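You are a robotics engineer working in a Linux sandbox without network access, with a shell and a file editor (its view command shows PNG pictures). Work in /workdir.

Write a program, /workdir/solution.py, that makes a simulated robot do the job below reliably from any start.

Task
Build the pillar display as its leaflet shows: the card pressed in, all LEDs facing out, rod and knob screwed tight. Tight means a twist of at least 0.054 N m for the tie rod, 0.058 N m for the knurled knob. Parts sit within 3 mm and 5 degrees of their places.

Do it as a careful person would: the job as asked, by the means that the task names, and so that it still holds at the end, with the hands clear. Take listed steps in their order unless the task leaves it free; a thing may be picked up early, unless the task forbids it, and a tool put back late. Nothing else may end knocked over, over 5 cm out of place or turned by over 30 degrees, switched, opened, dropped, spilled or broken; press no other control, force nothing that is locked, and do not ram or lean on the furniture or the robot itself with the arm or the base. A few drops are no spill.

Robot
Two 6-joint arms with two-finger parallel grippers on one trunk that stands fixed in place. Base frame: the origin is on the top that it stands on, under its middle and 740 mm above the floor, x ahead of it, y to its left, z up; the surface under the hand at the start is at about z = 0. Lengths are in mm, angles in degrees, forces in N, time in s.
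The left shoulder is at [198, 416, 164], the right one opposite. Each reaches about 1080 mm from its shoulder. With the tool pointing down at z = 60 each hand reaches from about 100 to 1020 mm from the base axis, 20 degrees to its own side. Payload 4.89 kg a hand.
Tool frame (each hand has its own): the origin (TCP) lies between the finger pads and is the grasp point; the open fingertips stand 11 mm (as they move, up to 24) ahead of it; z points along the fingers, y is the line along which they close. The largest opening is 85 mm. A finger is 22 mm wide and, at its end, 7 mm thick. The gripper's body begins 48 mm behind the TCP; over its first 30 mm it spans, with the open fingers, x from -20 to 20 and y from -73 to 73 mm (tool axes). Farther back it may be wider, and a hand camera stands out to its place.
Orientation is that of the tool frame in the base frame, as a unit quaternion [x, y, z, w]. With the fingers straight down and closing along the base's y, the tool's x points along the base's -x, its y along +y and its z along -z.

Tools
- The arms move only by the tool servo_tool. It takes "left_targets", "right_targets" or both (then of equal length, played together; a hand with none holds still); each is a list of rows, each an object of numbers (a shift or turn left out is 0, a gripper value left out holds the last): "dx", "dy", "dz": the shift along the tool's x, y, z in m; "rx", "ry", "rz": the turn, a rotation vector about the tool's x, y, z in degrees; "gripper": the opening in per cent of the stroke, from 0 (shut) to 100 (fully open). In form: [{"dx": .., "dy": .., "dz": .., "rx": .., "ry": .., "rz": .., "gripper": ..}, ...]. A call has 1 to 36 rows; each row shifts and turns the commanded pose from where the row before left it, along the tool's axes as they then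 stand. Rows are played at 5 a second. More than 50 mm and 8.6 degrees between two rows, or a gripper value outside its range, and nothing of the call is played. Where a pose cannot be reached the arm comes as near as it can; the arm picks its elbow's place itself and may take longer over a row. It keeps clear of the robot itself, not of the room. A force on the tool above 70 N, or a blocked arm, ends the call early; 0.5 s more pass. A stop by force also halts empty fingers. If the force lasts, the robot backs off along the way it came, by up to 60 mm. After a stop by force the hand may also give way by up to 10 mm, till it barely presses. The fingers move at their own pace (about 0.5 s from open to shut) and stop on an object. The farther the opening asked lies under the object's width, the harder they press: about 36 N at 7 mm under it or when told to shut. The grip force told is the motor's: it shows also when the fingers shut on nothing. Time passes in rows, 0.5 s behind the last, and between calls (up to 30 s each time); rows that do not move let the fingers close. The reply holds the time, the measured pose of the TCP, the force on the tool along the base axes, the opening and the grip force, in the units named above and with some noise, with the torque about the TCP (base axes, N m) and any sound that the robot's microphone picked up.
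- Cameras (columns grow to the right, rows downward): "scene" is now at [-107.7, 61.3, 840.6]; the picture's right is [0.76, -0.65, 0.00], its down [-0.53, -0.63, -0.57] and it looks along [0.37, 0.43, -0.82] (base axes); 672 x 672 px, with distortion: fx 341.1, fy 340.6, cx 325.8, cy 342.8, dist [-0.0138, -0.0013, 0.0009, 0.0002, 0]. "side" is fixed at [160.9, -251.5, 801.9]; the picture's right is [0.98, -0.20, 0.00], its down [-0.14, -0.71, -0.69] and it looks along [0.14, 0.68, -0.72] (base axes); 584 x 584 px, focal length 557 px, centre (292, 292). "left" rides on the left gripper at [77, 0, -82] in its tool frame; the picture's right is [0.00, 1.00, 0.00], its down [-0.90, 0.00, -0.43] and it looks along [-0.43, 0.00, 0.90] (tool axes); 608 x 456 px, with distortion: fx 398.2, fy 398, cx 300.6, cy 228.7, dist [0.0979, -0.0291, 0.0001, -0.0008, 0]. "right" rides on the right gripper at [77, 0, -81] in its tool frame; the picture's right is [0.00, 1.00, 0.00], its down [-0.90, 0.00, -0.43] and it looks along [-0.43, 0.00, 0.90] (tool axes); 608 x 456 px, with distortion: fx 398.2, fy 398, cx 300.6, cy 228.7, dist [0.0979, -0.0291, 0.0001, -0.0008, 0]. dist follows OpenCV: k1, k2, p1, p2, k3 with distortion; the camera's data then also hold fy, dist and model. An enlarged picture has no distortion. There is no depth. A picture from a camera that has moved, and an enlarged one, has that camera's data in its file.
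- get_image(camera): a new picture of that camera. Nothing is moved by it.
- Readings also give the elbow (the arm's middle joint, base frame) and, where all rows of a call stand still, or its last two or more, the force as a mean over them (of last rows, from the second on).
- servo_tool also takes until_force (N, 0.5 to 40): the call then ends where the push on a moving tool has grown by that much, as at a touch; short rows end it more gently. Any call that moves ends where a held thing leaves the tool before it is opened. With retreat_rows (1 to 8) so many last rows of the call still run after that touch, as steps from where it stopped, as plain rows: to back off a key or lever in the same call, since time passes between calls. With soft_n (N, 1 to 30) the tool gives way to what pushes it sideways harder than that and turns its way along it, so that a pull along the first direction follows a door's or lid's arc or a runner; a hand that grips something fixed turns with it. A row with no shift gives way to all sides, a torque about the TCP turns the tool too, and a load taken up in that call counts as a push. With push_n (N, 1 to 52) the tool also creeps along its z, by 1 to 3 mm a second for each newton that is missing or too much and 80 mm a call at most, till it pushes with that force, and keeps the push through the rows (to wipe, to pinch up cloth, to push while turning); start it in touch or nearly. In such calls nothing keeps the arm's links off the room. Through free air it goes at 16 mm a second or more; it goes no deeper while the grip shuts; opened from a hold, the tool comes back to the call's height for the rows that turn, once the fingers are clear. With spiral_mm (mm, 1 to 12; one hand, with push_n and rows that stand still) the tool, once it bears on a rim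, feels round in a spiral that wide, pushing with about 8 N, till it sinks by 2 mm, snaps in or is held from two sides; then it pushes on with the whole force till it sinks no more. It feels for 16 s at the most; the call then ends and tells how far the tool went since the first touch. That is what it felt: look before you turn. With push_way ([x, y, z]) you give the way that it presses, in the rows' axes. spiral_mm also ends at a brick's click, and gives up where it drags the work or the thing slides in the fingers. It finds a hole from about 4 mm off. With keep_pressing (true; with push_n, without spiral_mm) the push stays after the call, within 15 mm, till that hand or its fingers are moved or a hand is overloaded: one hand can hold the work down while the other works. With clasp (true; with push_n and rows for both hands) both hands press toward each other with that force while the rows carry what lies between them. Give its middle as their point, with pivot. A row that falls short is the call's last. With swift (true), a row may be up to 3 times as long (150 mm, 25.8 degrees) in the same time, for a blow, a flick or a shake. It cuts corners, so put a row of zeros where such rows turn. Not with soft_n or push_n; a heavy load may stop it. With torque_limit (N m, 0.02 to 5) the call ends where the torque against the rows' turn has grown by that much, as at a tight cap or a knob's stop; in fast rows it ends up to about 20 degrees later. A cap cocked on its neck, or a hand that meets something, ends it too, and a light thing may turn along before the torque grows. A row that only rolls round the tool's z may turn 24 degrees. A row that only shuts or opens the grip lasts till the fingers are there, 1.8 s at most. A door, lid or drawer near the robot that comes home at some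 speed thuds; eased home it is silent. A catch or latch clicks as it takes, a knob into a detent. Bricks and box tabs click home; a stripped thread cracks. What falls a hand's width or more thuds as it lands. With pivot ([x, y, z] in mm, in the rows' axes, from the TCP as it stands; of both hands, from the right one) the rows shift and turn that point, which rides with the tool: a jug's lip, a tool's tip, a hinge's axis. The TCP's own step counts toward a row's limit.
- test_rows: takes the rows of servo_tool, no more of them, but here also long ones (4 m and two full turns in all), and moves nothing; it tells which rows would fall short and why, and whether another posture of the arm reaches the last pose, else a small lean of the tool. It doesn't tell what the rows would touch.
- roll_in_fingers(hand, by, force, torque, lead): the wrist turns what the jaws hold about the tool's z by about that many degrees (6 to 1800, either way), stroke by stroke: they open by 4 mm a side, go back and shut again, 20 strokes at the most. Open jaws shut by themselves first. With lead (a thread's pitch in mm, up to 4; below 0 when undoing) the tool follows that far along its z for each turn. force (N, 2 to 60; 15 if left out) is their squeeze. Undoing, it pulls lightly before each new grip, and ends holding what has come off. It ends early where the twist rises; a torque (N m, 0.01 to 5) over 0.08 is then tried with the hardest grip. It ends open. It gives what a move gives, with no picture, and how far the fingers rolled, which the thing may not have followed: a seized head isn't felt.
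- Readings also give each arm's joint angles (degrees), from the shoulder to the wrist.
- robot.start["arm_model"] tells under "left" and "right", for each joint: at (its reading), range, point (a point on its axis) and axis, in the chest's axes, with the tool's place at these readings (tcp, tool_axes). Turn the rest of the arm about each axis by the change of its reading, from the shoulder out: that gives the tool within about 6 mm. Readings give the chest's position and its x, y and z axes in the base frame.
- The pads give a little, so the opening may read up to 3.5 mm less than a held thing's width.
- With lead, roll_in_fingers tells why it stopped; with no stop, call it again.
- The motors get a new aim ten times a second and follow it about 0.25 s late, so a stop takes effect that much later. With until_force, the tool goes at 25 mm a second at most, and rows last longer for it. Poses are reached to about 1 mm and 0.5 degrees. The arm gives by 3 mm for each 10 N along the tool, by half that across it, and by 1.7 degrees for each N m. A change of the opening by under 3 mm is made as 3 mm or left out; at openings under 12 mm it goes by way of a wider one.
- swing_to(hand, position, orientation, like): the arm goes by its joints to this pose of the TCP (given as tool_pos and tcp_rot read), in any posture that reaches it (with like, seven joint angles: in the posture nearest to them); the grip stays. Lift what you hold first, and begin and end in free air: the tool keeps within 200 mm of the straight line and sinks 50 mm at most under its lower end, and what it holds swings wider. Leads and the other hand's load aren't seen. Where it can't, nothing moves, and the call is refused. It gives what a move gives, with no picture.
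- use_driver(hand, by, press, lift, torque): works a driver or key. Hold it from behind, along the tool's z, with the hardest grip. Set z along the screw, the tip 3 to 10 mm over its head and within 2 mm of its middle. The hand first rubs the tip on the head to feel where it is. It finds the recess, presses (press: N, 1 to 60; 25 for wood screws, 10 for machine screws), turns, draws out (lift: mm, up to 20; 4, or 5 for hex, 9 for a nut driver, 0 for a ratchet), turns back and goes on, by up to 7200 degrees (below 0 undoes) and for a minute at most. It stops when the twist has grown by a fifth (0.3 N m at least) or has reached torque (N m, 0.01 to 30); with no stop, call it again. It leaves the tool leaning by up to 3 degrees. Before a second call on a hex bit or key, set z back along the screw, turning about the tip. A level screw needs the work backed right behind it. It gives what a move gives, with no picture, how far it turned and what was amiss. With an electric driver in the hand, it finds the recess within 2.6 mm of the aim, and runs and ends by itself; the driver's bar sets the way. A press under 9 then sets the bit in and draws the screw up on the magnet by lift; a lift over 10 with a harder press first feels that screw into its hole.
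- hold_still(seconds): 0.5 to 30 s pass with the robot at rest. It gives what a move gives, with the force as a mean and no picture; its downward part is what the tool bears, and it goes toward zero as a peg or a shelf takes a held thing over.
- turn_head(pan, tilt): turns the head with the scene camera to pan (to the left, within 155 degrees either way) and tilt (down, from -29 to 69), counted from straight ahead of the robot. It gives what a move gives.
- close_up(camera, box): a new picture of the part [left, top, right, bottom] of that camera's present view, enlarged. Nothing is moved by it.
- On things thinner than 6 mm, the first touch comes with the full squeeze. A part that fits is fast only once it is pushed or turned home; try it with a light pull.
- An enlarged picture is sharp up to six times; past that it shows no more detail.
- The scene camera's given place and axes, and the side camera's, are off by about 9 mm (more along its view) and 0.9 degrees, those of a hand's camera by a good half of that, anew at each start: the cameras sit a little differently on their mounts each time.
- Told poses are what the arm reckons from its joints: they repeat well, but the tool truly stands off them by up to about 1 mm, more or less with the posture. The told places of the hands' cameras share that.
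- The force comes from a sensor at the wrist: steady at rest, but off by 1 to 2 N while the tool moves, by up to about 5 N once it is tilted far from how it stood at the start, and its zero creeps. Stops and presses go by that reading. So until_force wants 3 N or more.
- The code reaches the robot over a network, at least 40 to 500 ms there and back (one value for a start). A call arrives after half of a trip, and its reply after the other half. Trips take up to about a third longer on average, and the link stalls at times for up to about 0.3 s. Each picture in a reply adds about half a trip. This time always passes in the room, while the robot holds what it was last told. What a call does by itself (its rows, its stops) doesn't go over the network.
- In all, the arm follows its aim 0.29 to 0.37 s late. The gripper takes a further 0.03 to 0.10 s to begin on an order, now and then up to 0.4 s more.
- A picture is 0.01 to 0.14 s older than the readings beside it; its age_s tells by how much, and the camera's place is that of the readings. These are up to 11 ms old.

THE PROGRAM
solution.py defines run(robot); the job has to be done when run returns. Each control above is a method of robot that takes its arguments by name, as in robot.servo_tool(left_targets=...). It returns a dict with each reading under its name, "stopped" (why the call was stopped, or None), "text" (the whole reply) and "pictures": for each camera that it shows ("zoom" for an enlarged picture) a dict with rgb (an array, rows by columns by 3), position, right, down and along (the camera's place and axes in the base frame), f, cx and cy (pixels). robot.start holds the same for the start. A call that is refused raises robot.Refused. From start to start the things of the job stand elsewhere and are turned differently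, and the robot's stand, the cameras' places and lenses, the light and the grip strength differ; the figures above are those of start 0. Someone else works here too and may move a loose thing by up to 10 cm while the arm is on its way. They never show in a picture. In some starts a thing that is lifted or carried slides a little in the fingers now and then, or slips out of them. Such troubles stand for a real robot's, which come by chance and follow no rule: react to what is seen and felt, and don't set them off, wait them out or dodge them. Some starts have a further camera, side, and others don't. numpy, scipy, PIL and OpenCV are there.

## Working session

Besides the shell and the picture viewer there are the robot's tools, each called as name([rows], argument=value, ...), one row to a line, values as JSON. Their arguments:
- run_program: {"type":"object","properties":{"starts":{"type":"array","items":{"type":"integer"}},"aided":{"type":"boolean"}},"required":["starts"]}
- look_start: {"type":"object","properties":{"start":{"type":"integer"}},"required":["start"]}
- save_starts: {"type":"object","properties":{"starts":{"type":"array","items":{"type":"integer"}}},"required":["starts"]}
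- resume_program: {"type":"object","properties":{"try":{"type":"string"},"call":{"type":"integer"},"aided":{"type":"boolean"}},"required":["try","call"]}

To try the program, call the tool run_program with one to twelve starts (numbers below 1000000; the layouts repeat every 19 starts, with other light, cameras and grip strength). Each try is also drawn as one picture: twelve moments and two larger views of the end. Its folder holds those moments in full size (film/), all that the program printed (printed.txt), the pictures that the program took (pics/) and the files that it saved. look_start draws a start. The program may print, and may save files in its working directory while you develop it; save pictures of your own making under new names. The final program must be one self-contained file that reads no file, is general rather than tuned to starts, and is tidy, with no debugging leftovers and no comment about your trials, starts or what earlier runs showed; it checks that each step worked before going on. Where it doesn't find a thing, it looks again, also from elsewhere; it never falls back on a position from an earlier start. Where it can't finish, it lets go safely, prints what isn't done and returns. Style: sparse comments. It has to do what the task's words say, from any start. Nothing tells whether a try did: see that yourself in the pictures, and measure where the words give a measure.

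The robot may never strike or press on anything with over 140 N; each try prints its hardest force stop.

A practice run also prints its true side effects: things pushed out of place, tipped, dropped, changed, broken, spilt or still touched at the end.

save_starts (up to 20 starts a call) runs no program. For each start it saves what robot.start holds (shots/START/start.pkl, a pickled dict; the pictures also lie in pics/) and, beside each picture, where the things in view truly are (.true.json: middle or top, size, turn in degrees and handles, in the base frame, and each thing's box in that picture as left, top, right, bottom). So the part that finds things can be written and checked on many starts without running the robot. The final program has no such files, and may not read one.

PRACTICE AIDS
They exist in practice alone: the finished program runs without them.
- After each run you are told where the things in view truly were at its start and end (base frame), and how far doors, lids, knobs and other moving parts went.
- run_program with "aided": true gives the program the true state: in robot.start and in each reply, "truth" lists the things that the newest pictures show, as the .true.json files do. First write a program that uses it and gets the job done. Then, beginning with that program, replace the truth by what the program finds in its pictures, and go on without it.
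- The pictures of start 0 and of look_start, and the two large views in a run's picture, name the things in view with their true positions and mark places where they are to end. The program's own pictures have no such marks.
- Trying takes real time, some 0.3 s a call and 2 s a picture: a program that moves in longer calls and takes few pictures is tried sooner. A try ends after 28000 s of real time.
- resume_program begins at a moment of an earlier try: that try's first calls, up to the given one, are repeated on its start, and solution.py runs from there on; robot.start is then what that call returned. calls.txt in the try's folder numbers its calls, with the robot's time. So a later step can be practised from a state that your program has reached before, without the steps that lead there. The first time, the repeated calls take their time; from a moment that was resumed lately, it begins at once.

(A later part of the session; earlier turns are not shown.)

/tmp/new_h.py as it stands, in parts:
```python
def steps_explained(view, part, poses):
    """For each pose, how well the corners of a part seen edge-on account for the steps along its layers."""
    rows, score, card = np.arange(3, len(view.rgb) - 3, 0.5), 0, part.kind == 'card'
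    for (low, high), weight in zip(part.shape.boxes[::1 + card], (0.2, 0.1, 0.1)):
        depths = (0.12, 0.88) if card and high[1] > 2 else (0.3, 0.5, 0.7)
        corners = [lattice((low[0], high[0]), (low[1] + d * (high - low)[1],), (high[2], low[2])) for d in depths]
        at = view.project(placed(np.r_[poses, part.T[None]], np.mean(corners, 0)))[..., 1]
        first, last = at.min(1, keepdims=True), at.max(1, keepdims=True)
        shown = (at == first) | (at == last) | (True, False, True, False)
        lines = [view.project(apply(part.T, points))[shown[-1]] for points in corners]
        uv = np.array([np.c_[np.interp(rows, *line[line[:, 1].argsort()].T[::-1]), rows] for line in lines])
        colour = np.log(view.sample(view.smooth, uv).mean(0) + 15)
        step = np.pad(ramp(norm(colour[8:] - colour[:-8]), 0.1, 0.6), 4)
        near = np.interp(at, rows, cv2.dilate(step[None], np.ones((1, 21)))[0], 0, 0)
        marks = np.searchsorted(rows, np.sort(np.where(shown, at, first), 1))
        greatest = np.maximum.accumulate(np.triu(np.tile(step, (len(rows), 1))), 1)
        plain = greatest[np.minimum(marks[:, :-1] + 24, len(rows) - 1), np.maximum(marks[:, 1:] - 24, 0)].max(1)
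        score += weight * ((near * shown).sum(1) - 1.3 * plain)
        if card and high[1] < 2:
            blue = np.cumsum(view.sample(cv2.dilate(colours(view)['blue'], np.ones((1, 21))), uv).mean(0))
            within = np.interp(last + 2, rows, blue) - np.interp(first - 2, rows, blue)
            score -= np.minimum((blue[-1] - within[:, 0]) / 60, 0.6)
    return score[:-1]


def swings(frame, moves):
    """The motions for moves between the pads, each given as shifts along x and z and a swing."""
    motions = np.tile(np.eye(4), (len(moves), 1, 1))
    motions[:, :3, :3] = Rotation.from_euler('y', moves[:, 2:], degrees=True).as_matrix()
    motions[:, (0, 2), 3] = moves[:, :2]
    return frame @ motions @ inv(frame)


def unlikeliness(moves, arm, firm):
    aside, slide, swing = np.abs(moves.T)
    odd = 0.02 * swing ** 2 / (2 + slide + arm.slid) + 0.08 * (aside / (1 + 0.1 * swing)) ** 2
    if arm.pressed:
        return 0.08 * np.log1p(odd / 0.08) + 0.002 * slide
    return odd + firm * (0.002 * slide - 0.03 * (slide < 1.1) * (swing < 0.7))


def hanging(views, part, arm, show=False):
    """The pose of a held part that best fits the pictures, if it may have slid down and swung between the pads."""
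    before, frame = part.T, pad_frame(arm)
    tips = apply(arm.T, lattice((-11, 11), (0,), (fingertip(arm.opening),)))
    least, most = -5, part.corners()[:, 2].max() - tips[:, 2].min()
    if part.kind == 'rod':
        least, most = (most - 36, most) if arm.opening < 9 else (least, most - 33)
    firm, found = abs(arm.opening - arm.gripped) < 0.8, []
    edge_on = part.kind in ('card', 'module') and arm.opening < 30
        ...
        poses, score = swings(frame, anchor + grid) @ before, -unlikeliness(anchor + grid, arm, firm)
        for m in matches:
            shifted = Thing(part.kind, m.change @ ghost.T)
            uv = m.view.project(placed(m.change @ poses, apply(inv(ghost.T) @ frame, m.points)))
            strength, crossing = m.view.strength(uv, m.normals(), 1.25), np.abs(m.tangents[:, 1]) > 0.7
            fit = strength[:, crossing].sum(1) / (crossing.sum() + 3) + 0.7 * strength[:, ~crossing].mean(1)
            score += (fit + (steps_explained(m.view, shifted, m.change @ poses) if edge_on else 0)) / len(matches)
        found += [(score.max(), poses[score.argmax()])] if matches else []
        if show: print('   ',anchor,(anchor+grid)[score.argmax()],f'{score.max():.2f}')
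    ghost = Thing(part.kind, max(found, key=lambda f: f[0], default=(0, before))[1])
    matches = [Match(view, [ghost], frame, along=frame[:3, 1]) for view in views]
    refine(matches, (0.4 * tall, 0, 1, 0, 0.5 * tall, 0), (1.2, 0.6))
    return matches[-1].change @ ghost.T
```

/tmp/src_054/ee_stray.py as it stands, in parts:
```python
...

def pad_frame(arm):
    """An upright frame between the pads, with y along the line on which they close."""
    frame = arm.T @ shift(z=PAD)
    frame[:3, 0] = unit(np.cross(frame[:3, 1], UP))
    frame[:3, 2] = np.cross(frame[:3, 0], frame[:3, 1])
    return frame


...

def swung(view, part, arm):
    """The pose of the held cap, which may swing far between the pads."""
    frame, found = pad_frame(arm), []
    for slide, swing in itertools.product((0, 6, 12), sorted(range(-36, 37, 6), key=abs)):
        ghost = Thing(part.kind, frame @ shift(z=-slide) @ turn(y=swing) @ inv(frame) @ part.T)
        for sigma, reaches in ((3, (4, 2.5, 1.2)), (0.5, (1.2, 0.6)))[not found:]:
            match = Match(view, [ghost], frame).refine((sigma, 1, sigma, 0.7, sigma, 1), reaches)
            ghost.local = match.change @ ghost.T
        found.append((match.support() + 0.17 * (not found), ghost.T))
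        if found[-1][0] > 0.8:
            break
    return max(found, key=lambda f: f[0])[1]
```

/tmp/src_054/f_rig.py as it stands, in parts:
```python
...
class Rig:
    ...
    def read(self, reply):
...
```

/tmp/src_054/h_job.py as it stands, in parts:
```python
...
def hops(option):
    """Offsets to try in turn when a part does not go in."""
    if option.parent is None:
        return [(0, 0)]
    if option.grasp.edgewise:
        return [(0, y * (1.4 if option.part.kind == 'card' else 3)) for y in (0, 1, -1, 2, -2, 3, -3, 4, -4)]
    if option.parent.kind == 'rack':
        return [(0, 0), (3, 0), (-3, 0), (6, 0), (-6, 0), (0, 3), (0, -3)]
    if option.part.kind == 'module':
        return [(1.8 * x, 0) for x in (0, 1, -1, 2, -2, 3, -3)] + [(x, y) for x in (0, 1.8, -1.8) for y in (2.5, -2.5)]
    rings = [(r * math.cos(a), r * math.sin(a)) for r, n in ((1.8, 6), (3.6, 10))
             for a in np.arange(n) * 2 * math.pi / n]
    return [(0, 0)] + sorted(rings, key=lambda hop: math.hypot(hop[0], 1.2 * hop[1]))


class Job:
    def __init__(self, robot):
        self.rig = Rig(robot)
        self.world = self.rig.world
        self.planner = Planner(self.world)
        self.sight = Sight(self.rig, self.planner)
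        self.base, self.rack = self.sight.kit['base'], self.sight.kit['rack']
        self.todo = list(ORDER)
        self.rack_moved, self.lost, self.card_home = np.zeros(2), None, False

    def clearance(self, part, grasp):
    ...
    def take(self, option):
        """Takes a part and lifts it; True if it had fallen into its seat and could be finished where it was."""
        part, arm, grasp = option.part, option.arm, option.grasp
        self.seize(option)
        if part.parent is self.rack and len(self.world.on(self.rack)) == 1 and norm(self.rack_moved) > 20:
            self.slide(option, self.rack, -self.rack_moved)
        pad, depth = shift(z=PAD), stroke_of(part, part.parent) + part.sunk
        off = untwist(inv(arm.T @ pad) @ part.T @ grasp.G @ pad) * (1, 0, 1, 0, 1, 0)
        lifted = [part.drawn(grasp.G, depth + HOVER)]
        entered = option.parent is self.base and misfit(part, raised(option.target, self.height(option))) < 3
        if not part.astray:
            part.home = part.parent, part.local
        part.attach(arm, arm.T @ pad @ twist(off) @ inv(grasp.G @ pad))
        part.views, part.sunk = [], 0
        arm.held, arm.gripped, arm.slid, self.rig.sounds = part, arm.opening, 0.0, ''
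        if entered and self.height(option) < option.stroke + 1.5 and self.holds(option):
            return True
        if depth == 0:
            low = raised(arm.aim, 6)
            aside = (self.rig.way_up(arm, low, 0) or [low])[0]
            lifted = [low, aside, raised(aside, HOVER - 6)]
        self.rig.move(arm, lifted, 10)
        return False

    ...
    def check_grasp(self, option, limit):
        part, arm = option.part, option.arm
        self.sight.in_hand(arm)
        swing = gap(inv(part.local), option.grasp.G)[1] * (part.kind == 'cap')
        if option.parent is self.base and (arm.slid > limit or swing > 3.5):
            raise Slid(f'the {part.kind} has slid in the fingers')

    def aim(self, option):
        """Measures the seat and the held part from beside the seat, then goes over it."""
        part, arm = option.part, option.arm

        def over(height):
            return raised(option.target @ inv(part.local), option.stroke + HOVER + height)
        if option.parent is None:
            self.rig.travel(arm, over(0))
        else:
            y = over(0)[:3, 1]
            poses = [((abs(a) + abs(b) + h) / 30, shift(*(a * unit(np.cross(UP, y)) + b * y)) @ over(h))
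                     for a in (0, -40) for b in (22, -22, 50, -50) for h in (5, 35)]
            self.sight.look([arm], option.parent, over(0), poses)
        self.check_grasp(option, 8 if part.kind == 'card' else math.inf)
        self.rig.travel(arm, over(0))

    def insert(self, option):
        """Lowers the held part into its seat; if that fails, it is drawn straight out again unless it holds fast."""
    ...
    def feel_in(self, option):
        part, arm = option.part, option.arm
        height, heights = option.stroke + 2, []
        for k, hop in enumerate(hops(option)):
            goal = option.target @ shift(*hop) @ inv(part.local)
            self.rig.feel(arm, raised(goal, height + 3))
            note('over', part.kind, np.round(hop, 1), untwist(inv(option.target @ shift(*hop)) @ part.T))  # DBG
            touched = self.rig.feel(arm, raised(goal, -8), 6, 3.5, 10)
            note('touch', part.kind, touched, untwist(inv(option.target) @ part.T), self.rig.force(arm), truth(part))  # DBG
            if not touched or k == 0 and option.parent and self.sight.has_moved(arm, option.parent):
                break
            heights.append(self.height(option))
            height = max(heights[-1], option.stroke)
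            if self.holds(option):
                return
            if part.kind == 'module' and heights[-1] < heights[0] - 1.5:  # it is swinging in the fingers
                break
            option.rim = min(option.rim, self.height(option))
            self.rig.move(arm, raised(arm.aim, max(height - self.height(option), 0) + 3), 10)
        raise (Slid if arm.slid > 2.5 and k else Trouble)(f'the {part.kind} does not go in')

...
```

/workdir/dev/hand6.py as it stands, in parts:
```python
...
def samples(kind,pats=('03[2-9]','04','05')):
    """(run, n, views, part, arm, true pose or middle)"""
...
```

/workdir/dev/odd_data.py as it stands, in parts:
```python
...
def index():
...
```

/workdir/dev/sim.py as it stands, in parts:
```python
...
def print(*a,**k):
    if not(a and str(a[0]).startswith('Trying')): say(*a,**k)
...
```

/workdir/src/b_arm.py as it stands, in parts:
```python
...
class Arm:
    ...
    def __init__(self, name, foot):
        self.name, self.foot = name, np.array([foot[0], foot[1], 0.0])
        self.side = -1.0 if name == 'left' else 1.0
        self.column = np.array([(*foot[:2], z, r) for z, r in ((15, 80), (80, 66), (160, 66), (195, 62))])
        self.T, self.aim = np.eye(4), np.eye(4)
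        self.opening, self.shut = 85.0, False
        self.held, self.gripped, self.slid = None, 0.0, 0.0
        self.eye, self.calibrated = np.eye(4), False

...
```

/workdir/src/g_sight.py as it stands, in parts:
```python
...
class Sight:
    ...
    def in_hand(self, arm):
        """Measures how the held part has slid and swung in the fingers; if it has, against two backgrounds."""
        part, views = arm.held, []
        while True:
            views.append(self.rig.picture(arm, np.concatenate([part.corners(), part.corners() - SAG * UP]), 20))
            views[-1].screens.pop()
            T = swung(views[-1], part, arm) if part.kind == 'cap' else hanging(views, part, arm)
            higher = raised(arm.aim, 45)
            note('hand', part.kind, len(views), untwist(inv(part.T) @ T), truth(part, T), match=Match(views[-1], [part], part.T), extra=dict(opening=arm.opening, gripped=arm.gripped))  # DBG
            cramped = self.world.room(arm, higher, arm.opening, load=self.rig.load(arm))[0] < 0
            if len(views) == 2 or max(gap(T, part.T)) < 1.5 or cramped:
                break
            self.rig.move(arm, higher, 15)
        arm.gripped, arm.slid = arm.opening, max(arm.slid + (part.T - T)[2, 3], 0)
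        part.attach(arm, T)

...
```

```bash
cd /workdir; export OMP_NUM_THREADS=1 OPENBLAS_NUM_THREADS=1; python3 - <<'E'
import sys; sys.path.insert(0,'dev'); from ed import *
s=open('/tmp/new_h.py').read()
s=s.replace(", show=False","").replace("        if show: print('   ',anchor,(anchor+grid)[score.argmax()],f'{score.max():.2f}')\n","")
s=s.replace('''def unlikeliness(moves, arm, firm):
''','''def unlikeliness(moves, arm, firm):
    """A part swings far only if it has slid or has been pressed on something."""
''')
steps=s[:s.index('def swings')]; rest=s[s.index('def swings'):]
cut('ee','def steps_explained','def pad_frame',steps)
cut('ee','def hanging','def swung',rest+'\n\n')
sub('b',"self.held, self.gripped, self.slid = None, 0.0, 0.0","self.held, self.gripped, self.slid, self.pressed = None, 0.0, 0.0, False")
sub('g',"        arm.gripped, arm.slid = arm.opening, max(arm.slid + (part.T - T)[2, 3], 0)\n","        arm.gripped, arm.slid, arm.pressed = arm.opening, max(arm.slid + (part.T - T)[2, 3], 0), False\n")
sub('h',"arm.held, arm.gripped, arm.slid, self.rig.sounds = part, arm.opening, 0.0, ''","arm.held, arm.gripped, arm.slid, arm.pressed, self.rig.sounds = part, arm.opening, 0.0, False, ''")
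sub('h',"        height, heights = option.stroke + 2, []\n","        height, heights, arm.pressed = option.stroke + 2, [], True\n        swingable = part.kind == 'module' or part.kind == 'card' and option.parent is self.base\n")
sub('h',"            if part.kind == 'module' and heights[-1] < heights[0] - 1.5:  # it is swinging in the fingers\n","            if swingable and heights[-1] < heights[0] - 1.5:  # it is giving way in the fingers\n")
cut('h',"    rings = [(r * math.cos(a)","\n\nclass Job","""    step = 1.3 if option.part.kind == 'knob' else 1.8
    mesh = [(step * (i + j / 2), step * 0.87 * j) for i in range(-2, 3) for j in range(-2, 3) if abs(i + j) <= 2]
    return sorted(mesh, key=lambda hop: math.hypot(hop[0], 1.2 * hop[1]))
""")
sub('h',"self.check_grasp(option, 8 if part.kind == 'card' else math.inf)","self.check_grasp(option, 5.5 if part.kind == 'card' else math.inf)")
E
grep -n "def hops" -A18 src/h_job.py; grep -n "def steps_explained" -B3 src/ee_stray.py; grep -n "def pad_frame" -B4 src/ee_stray.py;  grep -n "def swung" -B4 src/ee_stray.py; python3 dev/build.py final; python3 dev/unused.py; python3 dev/build.py; python3 dev/hand6.py post,rod,knob 03[5-9],04 2>&1 | tail -30
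```

```text
13:def hops(option):
14-    """Offsets to try in turn when a part does not go in."""
15-    if option.parent is None:
16-        return [(0, 0)]
17-    if option.grasp.edgewise:
18-        return [(0, y * (1.4 if option.part.kind == 'card' else 3)) for y in (0, 1, -1, 2, -2, 3, -3, 4, -4)]
19-    if option.parent.kind == 'rack':
20-        return [(0, 0), (3, 0), (-3, 0), (6, 0), (-6, 0), (0, 3), (0, -3)]
21-    if option.part.kind == 'module':
22-        return [(1.8 * x, 0) for x in (0, 1, -1, 2, -2, 3, -3)] + [(x, y) for x in (0, 1.8, -1.8) for y in (2.5, -2.5)]
23-    step = 1.3 if option.part.kind == 'knob' else 1.8
24-    mesh = [(step * (i + j / 2), step * 0.87 * j) for i in range(-2, 3) for j in range(-2, 3) if abs(i + j) <= 2]
25-    return sorted(mesh, key=lambda hop: math.hypot(hop[0], 1.2 * hop[1]))
26-
27-
28-class Job:
29-    def __init__(self, robot):
30-        self.rig = Rig(robot)
31-        self.world = self.rig.world
305-        return sorted(map(self.settle, poses), key=lambda f: -f[0])
306-
307-
308:def steps_explained(view, part, poses):
329-            score -= np.minimum((blue[-1] - within[:, 0]) / 60, 0.6)
330-    return score[:-1]
331-
332-
333:def pad_frame(arm):
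396-    refine(matches, (0.4 * tall, 0, 1, 0, 0.5 * tall, 0), (1.2, 0.6))
397-    return matches[-1].change @ ghost.T
398-
399-
400:def swung(view, part, arm):
2784 lines
unused def run
default only odd_lines count
default only knob_poses count
default only likely_poses count
default only persist attempts
[]
2877 lines
038_start71 47 post True got [ 0.85  0.   -0.16  0.   -0.33  0.  ] err [ 0.2  -0.2  -2.91] logged [ 0.86 -0.17 -0.33]
038_start71 61 post True got [-0.    0.54  0.18  0.19  0.    0.  ] err [ 0.4  0.4 -2.8] logged [-0.    0.18  0.  ]
040_start81 58 post True got [  5.4    0.02 -16.04  -0.    -2.39  -0.  ] err [-4.06  1.22 -1.05] logged [  5.56 -15.5   -2.26]
040_start81 59 post True got [  5.52   0.01 -15.62  -0.    -2.28  -0.  ] err [-4.31  0.92 -1.24] logged [  5.67 -15.17  -2.18]
post 289 0.24s
038_start64 28 rod True got [  4.73   4.72 -25.58   3.47  -3.48   0.  ] err [-0.41  0.25  3.74] logged [ 3.02 -9.34 -1.56]
038_start71 29 rod True got [ 1.19  1.19  0.01  0.58 -0.58  0.  ] err [-0.29  0.2  -2.51] logged [ 1.2   0.   -0.58]
040_start78 32 rod True got [  4.9   -4.91 -21.01  -2.61  -2.61   0.  ] err [-0.42  0.87  3.4 ] logged [ 3.08 -3.64 -1.63]
rod 91 0.24s
038_start71 128 knob True got [-0.01  0.01  5.97  0.   -0.    0.  ] err [ 8.32 -9.18 -0.69] logged [0.01 5.98 0.  ]
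038_start71 129 knob True got [-0.01  0.01  5.99  0.   -0.    0.  ] err [ 8.32 -9.38 -0.42] logged [ 0.01  5.97 -0.  ]
knob 56 0.10s
```

```bash
cd /workdir; export OMP_NUM_THREADS=1 OPENBLAS_NUM_THREADS=1; cat > /tmp/c6.py <<'E'
import sys; sys.path.insert(0,'/workdir/dev')
from hand6 import *
exec(open('/tmp/new_h.py').read())
want={(w.split(':')[0],int(w.split(':')[1])) for w in sys.argv[2:]}
for run,n,views,part,arm,T,true,aided in samples(sys.argv[1],sorted({w[0] for w in want})):
    if not any(run.startswith(r) and n==k for r,k in want): continue
    arm.slid=0; arm.pressed=True
    import io,contextlib
    b=io.StringIO()
    with contextlib.redirect_stdout(b): got=hanging(views,part,arm,True)
    L=sorted(b.getvalue().splitlines(),key=lambda l:-float(l.split()[-1]))
    print(run,n,len(views)); print('\n'.join(L[:7]))
E
python3 /tmp/c6.py module 051_start113:79 035_start48:85 035_start48:79 035_start48:80 034_start45:99 034_start47:99
```

```text
034_start45 99 1
    [ -5.   -25.91 -16.  ] [ -5.   -25.41 -20.  ] 1.15
    [ -2.   -28.91 -19.  ] [ -2.   -27.91 -22.2 ] 1.14
    [ -3.   -25.91 -21.  ] [ -3.   -27.41 -21.8 ] 1.14
    [  0.   -31.16 -21.  ] [  0.   -30.16 -25.  ] 1.13
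    [  0.   -28.16 -24.  ] [  0.   -30.16 -25.2 ] 1.13
    [  2.   -31.16 -24.  ] [  2.   -31.66 -25.6 ] 1.11
    [  0. -19.   0.] [  0.  -22.    0.8] 1.04
034_start47 99 1
    [ -1.   -21.28 -11.  ] [ -1.   -20.28 -12.6 ] 1.26
    [  1.   -22.03 -12.  ] [  1.   -21.53 -13.6 ] 1.25
    [ -3.   -19.78 -10.  ] [ -3.   -19.28 -10.8 ] 1.24
    [  0. -31.   0.] [  0.  -28.5  -0.8] 1.23
    [  0. -19.   0.] [  0. -22. -10.] 1.21
    [  3.   -23.53 -13.  ] [  3.   -23.03 -14.6 ] 1.21
    [  0. -25.   0.] [  0.  -28.   -0.8] 1.19
035_start48 79 1
    [ 5.   -8.76 23.  ] [ 5.   -8.76 22.2 ] 1.24
    [ 3.   -7.26 21.  ] [ 3.   -7.76 22.2 ] 1.23
    [ 0.   -6.51 22.  ] [ 0.   -7.01 22.4 ] 1.22
    [  0.   -21.51   8.  ] [  0.   -20.51   4.4 ] 1.18
    [ -2.   -20.76   7.  ] [ -2.   -21.26   8.2 ] 1.11
    [  2.   -23.01   9.  ] [  2.   -21.51   3.8 ] 1.08
    [  0. -19.   0.] [  0.  -20.5   4.4] 1.06
035_start48 80 2
    [ -1.  -20.9   8. ] [ -1.  -21.9   8.4] 1.19
    [  1.   -23.15   9.  ] [  1.   -22.65   8.2 ] 1.17
    [ 4.   -9.65 22.  ] [ 4.   -8.15 22.4 ] 1.17
    [ 2.  -8.9 22. ] [ 2.  -7.4 22.4] 1.14
    [ 0.   -8.15 22.  ] [ 0.   -7.15 22.8 ] 1.12
    [  0. -25.   0.] [  0.  -22.5   8.8] 1.09
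    [  0. -19.   0.] [  0. -22.   8.] 1.06
035_start48 85 1
    [ 6.   9.6 27. ] [ 6.   9.6 27. ] 1.25
    [ 3.   9.6 21. ] [ 3.  11.6 17.8] 1.24
    [ 1.   9.6 23. ] [ 1.  12.1 18.6] 1.20
    [ 6.   9.6 18. ] [ 6.   9.1 18.4] 1.19
    [ 6.   6.6 24. ] [ 6.   9.1 28. ] 1.19
    [-1.   9.6 24. ] [-1.  11.6 18.8] 1.10
    [ 0. -1.  0.] [ 0.  -1.5  5.2] 0.88
051_start113 79 2
    [  2.    -1.12 -19.  ] [  2.    -2.12 -19.  ] 1.33
    [  4.    -2.62 -19.  ] [  4.    -3.62 -18.2 ] 1.32
    [ -6.     4.13 -21.  ] [ -6.     3.13 -20.6 ] 1.29
    [ -2.     1.88 -20.  ] [ -2.     0.38 -19.6 ] 1.29
    [ -4.     2.63 -21.  ] [ -4.     1.63 -20.2 ] 1.28
    [  6.    -3.37 -18.  ] [  6.    -4.87 -18.  ] 1.25
    [ 0. -1.  0.] [  0.   -3.5 -10. ] 0.22
```

```bash
cd /workdir; export OMP_NUM_THREADS=1 OPENBLAS_NUM_THREADS=1; sed -i 's|0.08 \* np.log1p(odd / 0.08)|0.2 * np.log1p(odd / 0.2)|' /tmp/new_h.py src/ee_stray.py; python3 /tmp/c6.py module 051_start113:79 035_start48:79 035_start48:80 034_start45:99 | grep -A1 "^0"; python3 /tmp/c6.py card 054_start131:18 054_start131:24 054_start131:34 050_start105:20 050_start105:26 052_start120:21| grep -A1 "^0"; python3 dev/build.py
```

```text
034_start45 99 1
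    [ -3.   -28.16 -17.  ] [ -3.   -27.16 -21.8 ] 1.07
--
035_start48 79 1
    [  0.   -21.51   8.  ] [  0.   -20.51   4.4 ] 1.18
--
035_start48 80 2
    [  0.   -23.15   8.  ] [  0.   -22.15   8.  ] 1.22
--
051_start113 79 2
    [  4.    -2.62 -19.  ] [  4.    -3.62 -18.2 ] 1.14
050_start105 20 2
    [-2.    3.56  8.  ] [-2.    3.06  7.6 ] 1.32
--
050_start105 26 2
    [ 5.    9.05 20.  ] [ 5.   10.05 24.8 ] 1.03
--
052_start120 21 2
    [-1.    0.92  3.  ] [-1.    0.92  3.8 ] 1.49
--
054_start131 18 2
    [ 4.   -3.99 17.  ] [ 4.   -2.99 17.4 ] 0.87
--
054_start131 24 1
    [ 5.   -5.66 23.  ] [ 5.   -5.66 22.2 ] 0.75
--
054_start131 34 2
    [  6.   -14.56  27.  ] [  6.   -13.56  27.  ] 0.91
2877 lines
```

run_program(starts=[134,135,136,137,138,139])

```text
start 134: the program ran to its end; ended at 1059 s after 349 calls; force stops 0; side effects: none; picture: runs/055_start134/film.png
truly, at the start (base frame, mm): pillar base middle [257.0, -7.0, 21.0], turned -76.0 degrees; corner post middle [175.0, 256.0, 75.0], turned -71.0 degrees; corner post middle [194.0, 205.0, 75.0], turned -71.0 degrees; corner post middle [236.0, 278.0, 75.0], turned -71.0 degrees; corner post middle [254.0, 226.0, 75.0], turned -71.0 degrees; narrow led module middle [242.0, -229.0, 64.0], turned -88.0 degrees; narrow led module middle [296.0, -227.0, 64.0], turned -88.0 degrees; narrow led module middle [350.0, -225.0, 64.0], turned -88.0 degrees; narrow led module middle [404.0, -223.0, 64.0], turned -88.0 degrees; pillar cap middle [208.0, -375.0, 13.0], turned -81.0 degrees; player card middle [273.0, 174.0, 34.0], turned -71.0 degrees; tie rod middle [209.0, 154.0, 83.0], turned -71.0 degrees; knurled knob middle [120.0, -109.0, 9.0], turned 37.0 degrees; pillar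 leaflet middle [562.0, 93.0, 133.0], turned -87.0 degrees; carrying handle middle [421.0, -570.0, 26.0], turned -90.0 degrees; lock holder middle [385.0, -570.0, 7.0], turned -90.0 degrees
truly, at the end (base frame, mm): pillar base middle [257.0, -8.0, 21.0], turned -76.0 degrees; corner post middle [303.0, -35.0, 85.0], turned -166.0 degrees; corner post middle [212.0, 20.0, 85.0], turned -165.0 degrees; corner post middle [230.0, -53.0, 85.0], turned -166.0 degrees; corner post middle [285.0, 38.0, 85.0], turned -166.0 degrees; narrow led module middle [267.0, -44.0, 94.0], turned 14.0 degrees; narrow led module middle [248.0, 29.0, 94.0], turned -166.0 degrees; narrow led module middle [221.0, -17.0, 94.0], turned -76.0 degrees; narrow led module middle [294.0, 1.0, 94.0], turned 104.0 degrees; pillar cap middle [258.0, -7.0, 161.0], turned 14.0 degrees; player card middle [274.0, -4.0, 65.0], turned -77.0 degrees; tie rod middle [257.0, -8.0, 105.0], turned -70.0 degrees; knurled knob middle [257.0, -8.0, 183.0], turned -32.0 degrees; post holder middle [224.0, 215.0, 14.0], turned -70.0 degrees; module holder middle [323.0, -226.0, 14.0], turned -88.0 degrees; pillar leaflet middle [562.0, 93.0, 133.0], turned -87.0 degrees
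The pillar display is built.

start 135: the program ran to its end; ended at 998 s after 345 calls; force stops 0; side effects: none; picture: runs/055_start135/film.png
truly, at the start (base frame, mm): pillar base middle [356.0, -71.0, 21.0], turned 153.0 degrees; corner post middle [326.0, 226.0, 75.0], turned -102.0 degrees; corner post middle [315.0, 172.0, 75.0], turned -102.0 degrees; corner post middle [389.0, 212.0, 75.0], turned -102.0 degrees; corner post middle [378.0, 158.0, 75.0], turned -102.0 degrees; narrow led module middle [310.0, -230.0, 64.0], turned -99.0 degrees; narrow led module middle [363.0, -239.0, 64.0], turned -99.0 degrees; narrow led module middle [416.0, -248.0, 64.0], turned -99.0 degrees; narrow led module middle [470.0, -256.0, 64.0], turned -99.0 degrees; pillar cap middle [489.0, -412.0, 13.0], turned 26.0 degrees; player card middle [367.0, 105.0, 34.0], turned -102.0 degrees; tie rod middle [301.0, 120.0, 83.0], turned -102.0 degrees; knurled knob middle [169.0, -167.0, 9.0], turned -170.0 degrees; pillar leaflet middle [627.0, -54.0, 133.0], turned -90.0 degrees; carrying handle middle [471.0, -620.0, 26.0], turned -90.0 degrees; post holder middle [346.0, 165.0, 14.0], turned -102.0 degrees
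truly, at the end (base frame, mm): pillar base middle [355.0, -71.0, 21.0], turned 153.0 degrees; corner post middle [339.0, -21.0, 85.0], turned -118.0 degrees; corner post middle [305.0, -88.0, 85.0], turned -116.0 degrees; corner post middle [372.0, -121.0, 85.0], turned -117.0 degrees; corner post middle [406.0, -54.0, 85.0], turned -117.0 degrees; narrow led module middle [390.0, -88.0, 94.0], turned 64.0 degrees; narrow led module middle [322.0, -54.0, 94.0], turned -117.0 degrees; narrow led module middle [373.0, -37.0, 94.0], turned 154.0 degrees; narrow led module middle [339.0, -105.0, 94.0], turned -27.0 degrees; pillar cap middle [355.0, -71.0, 161.0], turned 63.0 degrees; player card middle [348.0, -86.0, 65.0], turned 153.0 degrees; tie rod middle [355.0, -71.0, 105.0], turned -112.0 degrees; knurled knob middle [355.0, -71.0, 183.0], turned -179.0 degrees; module holder middle [390.0, -243.0, 14.0], turned -99.0 degrees; pillar leaflet middle [627.0, -54.0, 133.0], turned -90.0 degrees; post holder middle [346.0, 165.0, 14.0], turned -102.0 degrees
Trying again: the cap stands otherwise than it was thought to.
Trying again: the knob stands otherwise than it was thought to.
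The pillar display is built.

start 136: the program ran to its end; ended at 1292 s after 395 calls; force stops 0; side effects: none; picture: runs/055_start136/film.png
truly, at the start (base frame, mm): pillar base middle [235.0, 230.0, 21.0], turned 69.0 degrees; corner post middle [395.0, 384.0, 75.0], turned -92.0 degrees; corner post middle [393.0, 329.0, 75.0], turned -92.0 degrees; corner post middle [458.0, 382.0, 75.0], turned -92.0 degrees; corner post middle [457.0, 327.0, 75.0], turned -92.0 degrees; narrow led module middle [299.0, -5.0, 64.0], turned -84.0 degrees; narrow led module middle [353.0, 1.0, 64.0], turned -84.0 degrees; narrow led module middle [407.0, 7.0, 64.0], turned -84.0 degrees; narrow led module middle [461.0, 12.0, 64.0], turned -84.0 degrees; pillar cap middle [157.0, -116.0, 13.0], turned 13.0 degrees; player card middle [456.0, 272.0, 34.0], turned -92.0 degrees; tie rod middle [388.0, 276.0, 83.0], turned -92.0 degrees; knurled knob middle [361.0, -285.0, 9.0], turned 105.0 degrees; pillar leaflet middle [611.0, 151.0, 133.0], turned -89.0 degrees; post holder middle [425.0, 328.0, 14.0], turned -92.0 degrees; module holder middle [380.0, 4.0, 14.0], turned -84.0 degrees
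truly, at the end (base frame, mm): pillar base middle [235.0, 230.0, 21.0], turned 69.0 degrees; corner post middle [284.0, 252.0, 85.0], turned -111.0 degrees; corner post middle [257.0, 182.0, 85.0], turned -111.0 degrees; corner post middle [214.0, 279.0, 85.0], turned -111.0 degrees; corner post middle [187.0, 209.0, 85.0], turned -111.0 degrees; narrow led module middle [271.0, 217.0, 94.0], turned 68.0 degrees; narrow led module middle [222.0, 195.0, 94.0], turned -21.0 degrees; narrow led module middle [249.0, 265.0, 94.0], turned 159.0 degrees; narrow led module middle [200.0, 243.0, 94.0], turned -111.0 degrees; pillar cap middle [236.0, 230.0, 161.0], turned 69.0 degrees; player card middle [219.0, 236.0, 65.0], turned 69.0 degrees; tie rod middle [235.0, 230.0, 105.0], turned -155.0 degrees; knurled knob middle [235.0, 230.0, 183.0], turned 153.0 degrees; post holder middle [425.0, 328.0, 14.0], turned -92.0 degrees; module holder middle [380.0, 4.0, 14.0], turned -84.0 degrees; pillar leaflet middle [611.0, 151.0, 133.0], turned -89.0 degrees
Trying again: the rack stands otherwise than it was thought to.
Trying again: the module stands otherwise than it was thought to.
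Trying again: the module stands otherwise than it was thought to.
Trying again: the module stands otherwise than it was thought to.
Trying again: the module stands otherwise than it was thought to.
The pillar display is built.

start 137: the program ran to its end; ended at 977 s after 336 calls; force stops 0; side effects: none; picture: runs/055_start137/film.png
truly, at the start (base frame, mm): pillar base middle [349.0, 54.0, 21.0], turned -154.0 degrees; corner post middle [224.0, 328.0, 75.0], turned -91.0 degrees; corner post middle [223.0, 273.0, 75.0], turned -91.0 degrees; corner post middle [288.0, 327.0, 75.0], turned -91.0 degrees; corner post middle [287.0, 272.0, 75.0], turned -91.0 degrees; narrow led module middle [237.0, -103.0, 64.0], turned -92.0 degrees; narrow led module middle [291.0, -105.0, 64.0], turned -92.0 degrees; narrow led module middle [345.0, -107.0, 64.0], turned -92.0 degrees; narrow led module middle [399.0, -108.0, 64.0], turned -92.0 degrees; pillar cap middle [135.0, -257.0, 13.0], turned 144.0 degrees; player card middle [286.0, 217.0, 34.0], turned -91.0 degrees; tie rod middle [219.0, 220.0, 83.0], turned -91.0 degrees; knurled knob middle [178.0, -4.0, 9.0], turned -139.0 degrees; pillar leaflet middle [570.0, 154.0, 133.0], turned -88.0 degrees; carrying handle middle [421.0, -470.0, 26.0], turned -90.0 degrees; post holder middle [255.0, 273.0, 14.0], turned -91.0 degrees
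truly, at the end (base frame, mm): pillar base middle [349.0, 54.0, 21.0], turned -154.0 degrees; corner post middle [331.0, 3.0, 85.0], turned -154.0 degrees; corner post middle [399.0, 36.0, 85.0], turned -155.0 degrees; corner post middle [298.0, 71.0, 85.0], turned -154.0 degrees; corner post middle [366.0, 104.0, 85.0], turned -153.0 degrees; narrow led module middle [315.0, 36.0, 94.0], turned -63.0 degrees; narrow led module middle [382.0, 70.0, 94.0], turned 116.0 degrees; narrow led module middle [365.0, 19.0, 94.0], turned 27.0 degrees; narrow led module middle [332.0, 87.0, 94.0], turned -154.0 degrees; pillar cap middle [348.0, 54.0, 161.0], turned -154.0 degrees; player card middle [356.0, 38.0, 65.0], turned -153.0 degrees; tie rod middle [349.0, 54.0, 105.0], turned -58.0 degrees; knurled knob middle [349.0, 54.0, 183.0], turned -150.0 degrees; module holder middle [318.0, -106.0, 14.0], turned -92.0 degrees; pillar leaflet middle [570.0, 154.0, 133.0], turned -88.0 degrees; post holder middle [255.0, 273.0, 14.0], turned -91.0 degrees
Trying again: the rack stands otherwise than it was thought to.
The pillar display is built.

start 138: the program ran to its end; ended at 956 s after 338 calls; force stops 0; side effects: none; picture: runs/055_start138/film.png
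truly, at the start (base frame, mm): pillar base middle [338.0, -77.0, 21.0], turned 38.0 degrees; corner post middle [351.0, 220.0, 75.0], turned -102.0 degrees; corner post middle [340.0, 166.0, 75.0], turned -102.0 degrees; corner post middle [414.0, 206.0, 75.0], turned -102.0 degrees; corner post middle [402.0, 153.0, 75.0], turned -102.0 degrees; narrow led module middle [289.0, -250.0, 64.0], turned -90.0 degrees; narrow led module middle [343.0, -251.0, 64.0], turned -90.0 degrees; narrow led module middle [397.0, -251.0, 64.0], turned -90.0 degrees; narrow led module middle [451.0, -251.0, 64.0], turned -90.0 degrees; pillar cap middle [207.0, -405.0, 13.0], turned -78.0 degrees; player card middle [391.0, 99.0, 34.0], turned -102.0 degrees; tie rod middle [325.0, 115.0, 83.0], turned -102.0 degrees; knurled knob middle [444.0, -373.0, 9.0], turned 128.0 degrees; pillar leaflet middle [620.0, -38.0, 133.0], turned -92.0 degrees; carrying handle middle [471.0, -620.0, 26.0], turned -90.0 degrees; side lock middle [409.0, -588.0, 16.0], turned -90.0 degrees
truly, at the end (base frame, mm): pillar base middle [338.0, -77.0, 21.0], turned 38.0 degrees; corner post middle [285.0, -71.0, 85.0], turned -142.0 degrees; corner post middle [344.0, -25.0, 85.0], turned -143.0 degrees; corner post middle [331.0, -130.0, 85.0], turned -142.0 degrees; corner post middle [390.0, -84.0, 85.0], turned -142.0 degrees; narrow led module middle [361.0, -107.0, 94.0], turned 38.0 degrees; narrow led module middle [315.0, -47.0, 94.0], turned -142.0 degrees; narrow led module middle [367.0, -55.0, 94.0], turned 128.0 degrees; narrow led module middle [308.0, -100.0, 94.0], turned -52.0 degrees; pillar cap middle [338.0, -77.0, 161.0], turned -52.0 degrees; tie rod middle [338.0,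 -77.0, 105.0], turned -93.0 degrees; knurled knob middle [337.0, -77.0, 182.0], turned 127.0 degrees; module holder middle [370.0, -251.0, 14.0], turned -90.0 degrees; pillar leaflet middle [620.0, -38.0, 133.0], turned -92.0 degrees; post holder middle [371.0, 159.0, 14.0], turned -102.0 degrees
Trying again: the cap has to be looked at again.
The pillar display is built.

start 139: the program ran to its end; ended at 986 s after 347 calls; force stops 0; side effects: none; picture: runs/055_start139/film.png
truly, at the start (base frame, mm): pillar base middle [347.0, 459.0, 21.0], turned -54.0 degrees; corner post middle [354.0, 747.0, 75.0], turned -115.0 degrees; corner post middle [331.0, 697.0, 75.0], turned -115.0 degrees; corner post middle [412.0, 720.0, 75.0], turned -115.0 degrees; corner post middle [389.0, 670.0, 75.0], turned -115.0 degrees; narrow led module middle [243.0, 287.0, 64.0], turned -92.0 degrees; narrow led module middle [297.0, 285.0, 64.0], turned -92.0 degrees; narrow led module middle [351.0, 283.0, 64.0], turned -92.0 degrees; narrow led module middle [405.0, 280.0, 64.0], turned -92.0 degrees; pillar cap middle [362.0, 136.0, 13.0], turned 34.0 degrees; player card middle [366.0, 620.0, 34.0], turned -115.0 degrees; tie rod middle [306.0, 650.0, 83.0], turned -115.0 degrees; knurled knob middle [562.0, 204.0, 9.0], turned 6.0 degrees; carrying handle middle [471.0, -70.0, 26.0], turned -90.0 degrees; side lock middle [409.0, -38.0, 16.0], turned -90.0 degrees; lock holder middle [435.0, -70.0, 7.0], turned -90.0 degrees
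truly, at the end (base frame, mm): pillar base middle [347.0, 459.0, 21.0], turned -54.0 degrees; corner post middle [355.0, 511.0, 85.0], turned -144.0 degrees; corner post middle [400.0, 451.0, 85.0], turned -144.0 degrees; corner post middle [294.0, 467.0, 85.0], turned -144.0 degrees; corner post middle [339.0, 407.0, 85.0], turned -144.0 degrees; narrow led module middle [377.0, 481.0, 94.0], turned 127.0 degrees; narrow led module middle [369.0, 429.0, 94.0], turned 36.0 degrees; narrow led module middle [324.0, 489.0, 94.0], turned -144.0 degrees; narrow led module middle [316.0, 437.0, 94.0], turned -53.0 degrees; pillar cap middle [347.0, 459.0, 161.0], turned 126.0 degrees; player card middle [361.0, 469.0, 65.0], turned -54.0 degrees; tie rod middle [347.0, 459.0, 105.0], turned -138.0 degrees; knurled knob middle [347.0, 459.0, 183.0], turned 107.0 degrees; module holder middle [340.0, 283.0, 14.0], turned -92.0 degrees; pillar leaflet middle [618.0, 461.0, 133.0], turned -88.0 degrees; post holder middle [360.0, 683.0, 14.0], turned -115.0 degrees
The pillar display is built.
```

```bash
cd /workdir; python3 dev/chk.py 055 2>&1 | cut -c1-220 | head -50; grep -v " spot \| cal " runs/055_start136/log.txt | grep "orient\|pin module\|trouble\|look rack" | cut -c1-150 | head -30
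```

```text
== 055_start134
rolls [900, 900, 191, 0, 900, 900, 236, 1] locates 0 hops 12 end 1055 roll the twist at the wrist rose to
== 055_start135
626 hand module 2 [-0.2 0. 0.6 0. -0.0 -0. ] #68
698 trouble the cap stands otherwise than it was thought to
779 look knob 0.42 n=130 s=0.49 #94
779 trouble the knob stands otherwise than it was thought to
rolls [890, 900, 200, 1, 900, 900, 220, 0] locates 0 hops 12 end 994 roll the twist at the wrist rose to 
== 055_start136
137 trouble the rack stands otherwise than it was thought to
275 hand rod 2 [-0.4 0.4 -13.6 0.2 0.2 -0. ] #23
651 trouble the module stands otherwise than it was thought to
726 trouble the module stands otherwise than it was thought to
765 hand module 2 [6.7 -0. -12.3 -0. -3.5 0. ] #75
801 trouble the module stands otherwise than it was thought to
849 hand module 2 [1.9 -0. -5.8 -0. -0.9 -0. ] #87
902 trouble the module stands otherwise than it was thought to
1088 pull -0.15 -0.039999999999999994
rolls [900, 900, 201, 1, 900, 900, 211, 0] locates 0 hops 13 end 1286 roll the twist at the wrist rose to
== 055_start137
116 trouble the rack stands otherwise than it was thought to
194 hand rod 2 [1.1 1.1 -0.0 0.6 -0.6 0. ] #18
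598 hand module 2 [2.6 0. -5.3 -0. -1.3 -0. ] #62
652 hand module 2 [-1.4 0. -6.3 0. 0.4 -0. ] #73
rolls [900, 900, 201, 1, 900, 900, 220, 1] locates 0 hops 12 end 973 roll the twist at the wrist rose to 
== 055_start138
698 pin cap 0.0 [3.9 -0.4 -0.1 -0.0 0.0 0.5] n=127 s=0.1 #81
703 look cap 0.26 n=167 s=0.25 #82
705 trouble the cap has to be looked at again
rolls [900, 900, 192, 1, 900, 900, 231, 0] locates 1 hops 12 end 952 roll the twist at the wrist rose to 
== 055_start139
120 room [14.99 -0.61] [0. 0.]
143 slide rack [14.99 -0.61] [17.1 -0.5]
174 hand card 2 [0.0 -0. 0.5 0. -0.1 0. ] #15
rolls [900, 900, 201, 1, 900, 900, 226, 0] locates 0 hops 12 end 981 roll the twist at the wrist rose to 
137 look rack 0.36 n=69 s=0.84 [-2.05  7.78  0.28  0.    0.    0.09] #6
137 orient rack 0 0.36 0.22
137 orient rack 180 0.36 0.24
137 trouble the rack stands otherwise than it was thought to
140 look rack 0.79 n=69 s=0.95 [-0.18 -3.79  0.04  0.    0.   -0.01] #7
146 orient holder 0 0.71 0.71
146 orient holder 180 0.52 0.21
222 orient base 0 0.89 0.89
222 orient base 90 0.75 0.22
222 orient base 180 0.75 0.22
222 orient base 270 0.74 0.22
646 look rack 0.61 n=68 s=0.62 [-0.01  0.08 -0.28  0.    0.   -0.18] #55
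651 pin module -0.90 [ 1.48 -0.89  0.02 -0.48  0.11  0.12]  n=178 s=0.55 [ 1.53 -0.69  0.01 -0.48  0.11  0.12] #56
651 pin module 0.95 [  -1.11   -0.45    0.29    0.33   -0.33 -179.9 ]  n=178 s=0.65 [1.2  0.36 0.29 0.21 0.21 0.09] #57
651 trouble the module stands otherwise than it was thought to
666 look rack 0.79 n=70 s=0.93 [0.19 0.24 0.7  0.   0.   0.17] #58
671 pin module 0.83 [-2.81 -0.02 -0.18  0.12  0.24 -0.02]  n=156 s=0.69 [-2.71 -0.07 -0.18  0.12  0.24 -0.02] #59
671 pin module -0.71 [  -0.31    0.69   -0.11    0.14    0.81 -179.96]  n=173 s=0.53 [ 0.35 -0.48 -0.11 -0.52  0.09  0.04] #60
720 look rack 0.64 n=82 s=0.70 [-0.27  0.15 -0.85  0.    0.   -0.18] #66
726 pin module -0.96 [ 2.02 -1.48  0.14 -0.56  0.11 -0.12]  n=162 s=0.53 [ 2.07 -1.25  0.14 -0.56  0.11 -0.12] #67
726 pin module 0.97 [  -0.3    -0.47    0.47    0.53   -0.05 -179.85]  n=150 s=0.72 [0.44 0.45 0.47 0.03 0.34 0.15] #68
726 trouble the module stands otherwise than it was thought to
732 look rack 0.64 n=82 s=0.70 [0.2  0.   0.87 0.   0.   0.01] #69
738 pin module 1.04 [ 2.    0.   -0.45  0.12 -0.25  0.18]  n=179 s=0.64 [ 1.89 -0.05 -0.45  0.12 -0.25  0.18] #70
738 pin module -0.98 [  -0.97    0.31   -0.36    0.39    0.49 -179.82]  n=180 s=0.56 [ 1.07 -0.18 -0.36 -0.31  0.25  0.18] #71
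795 look rack 0.62 n=85 s=0.69 [-0.33 -0.23 -0.95  0.    0.    0.  ] #78
801 pin module -0.94 [-2.43 -0.81  0.13 -0.41  0.01 -0.02]  n=176 s=0.56 [-2.43 -0.64  0.13 -0.41  0.01 -0.02] #79
801 pin module 0.98 [  -0.38   -0.59    0.52    0.37   -0.41 -179.99]  n=176 s=0.69 [0.48 0.47 0.52 0.26 0.24 0.  ] #80
801 trouble the module stands otherwise than it was thought to
807 look rack 0.64 n=85 s=0.70 [0.2  0.04 0.83 0.   0.   0.01] #81
```

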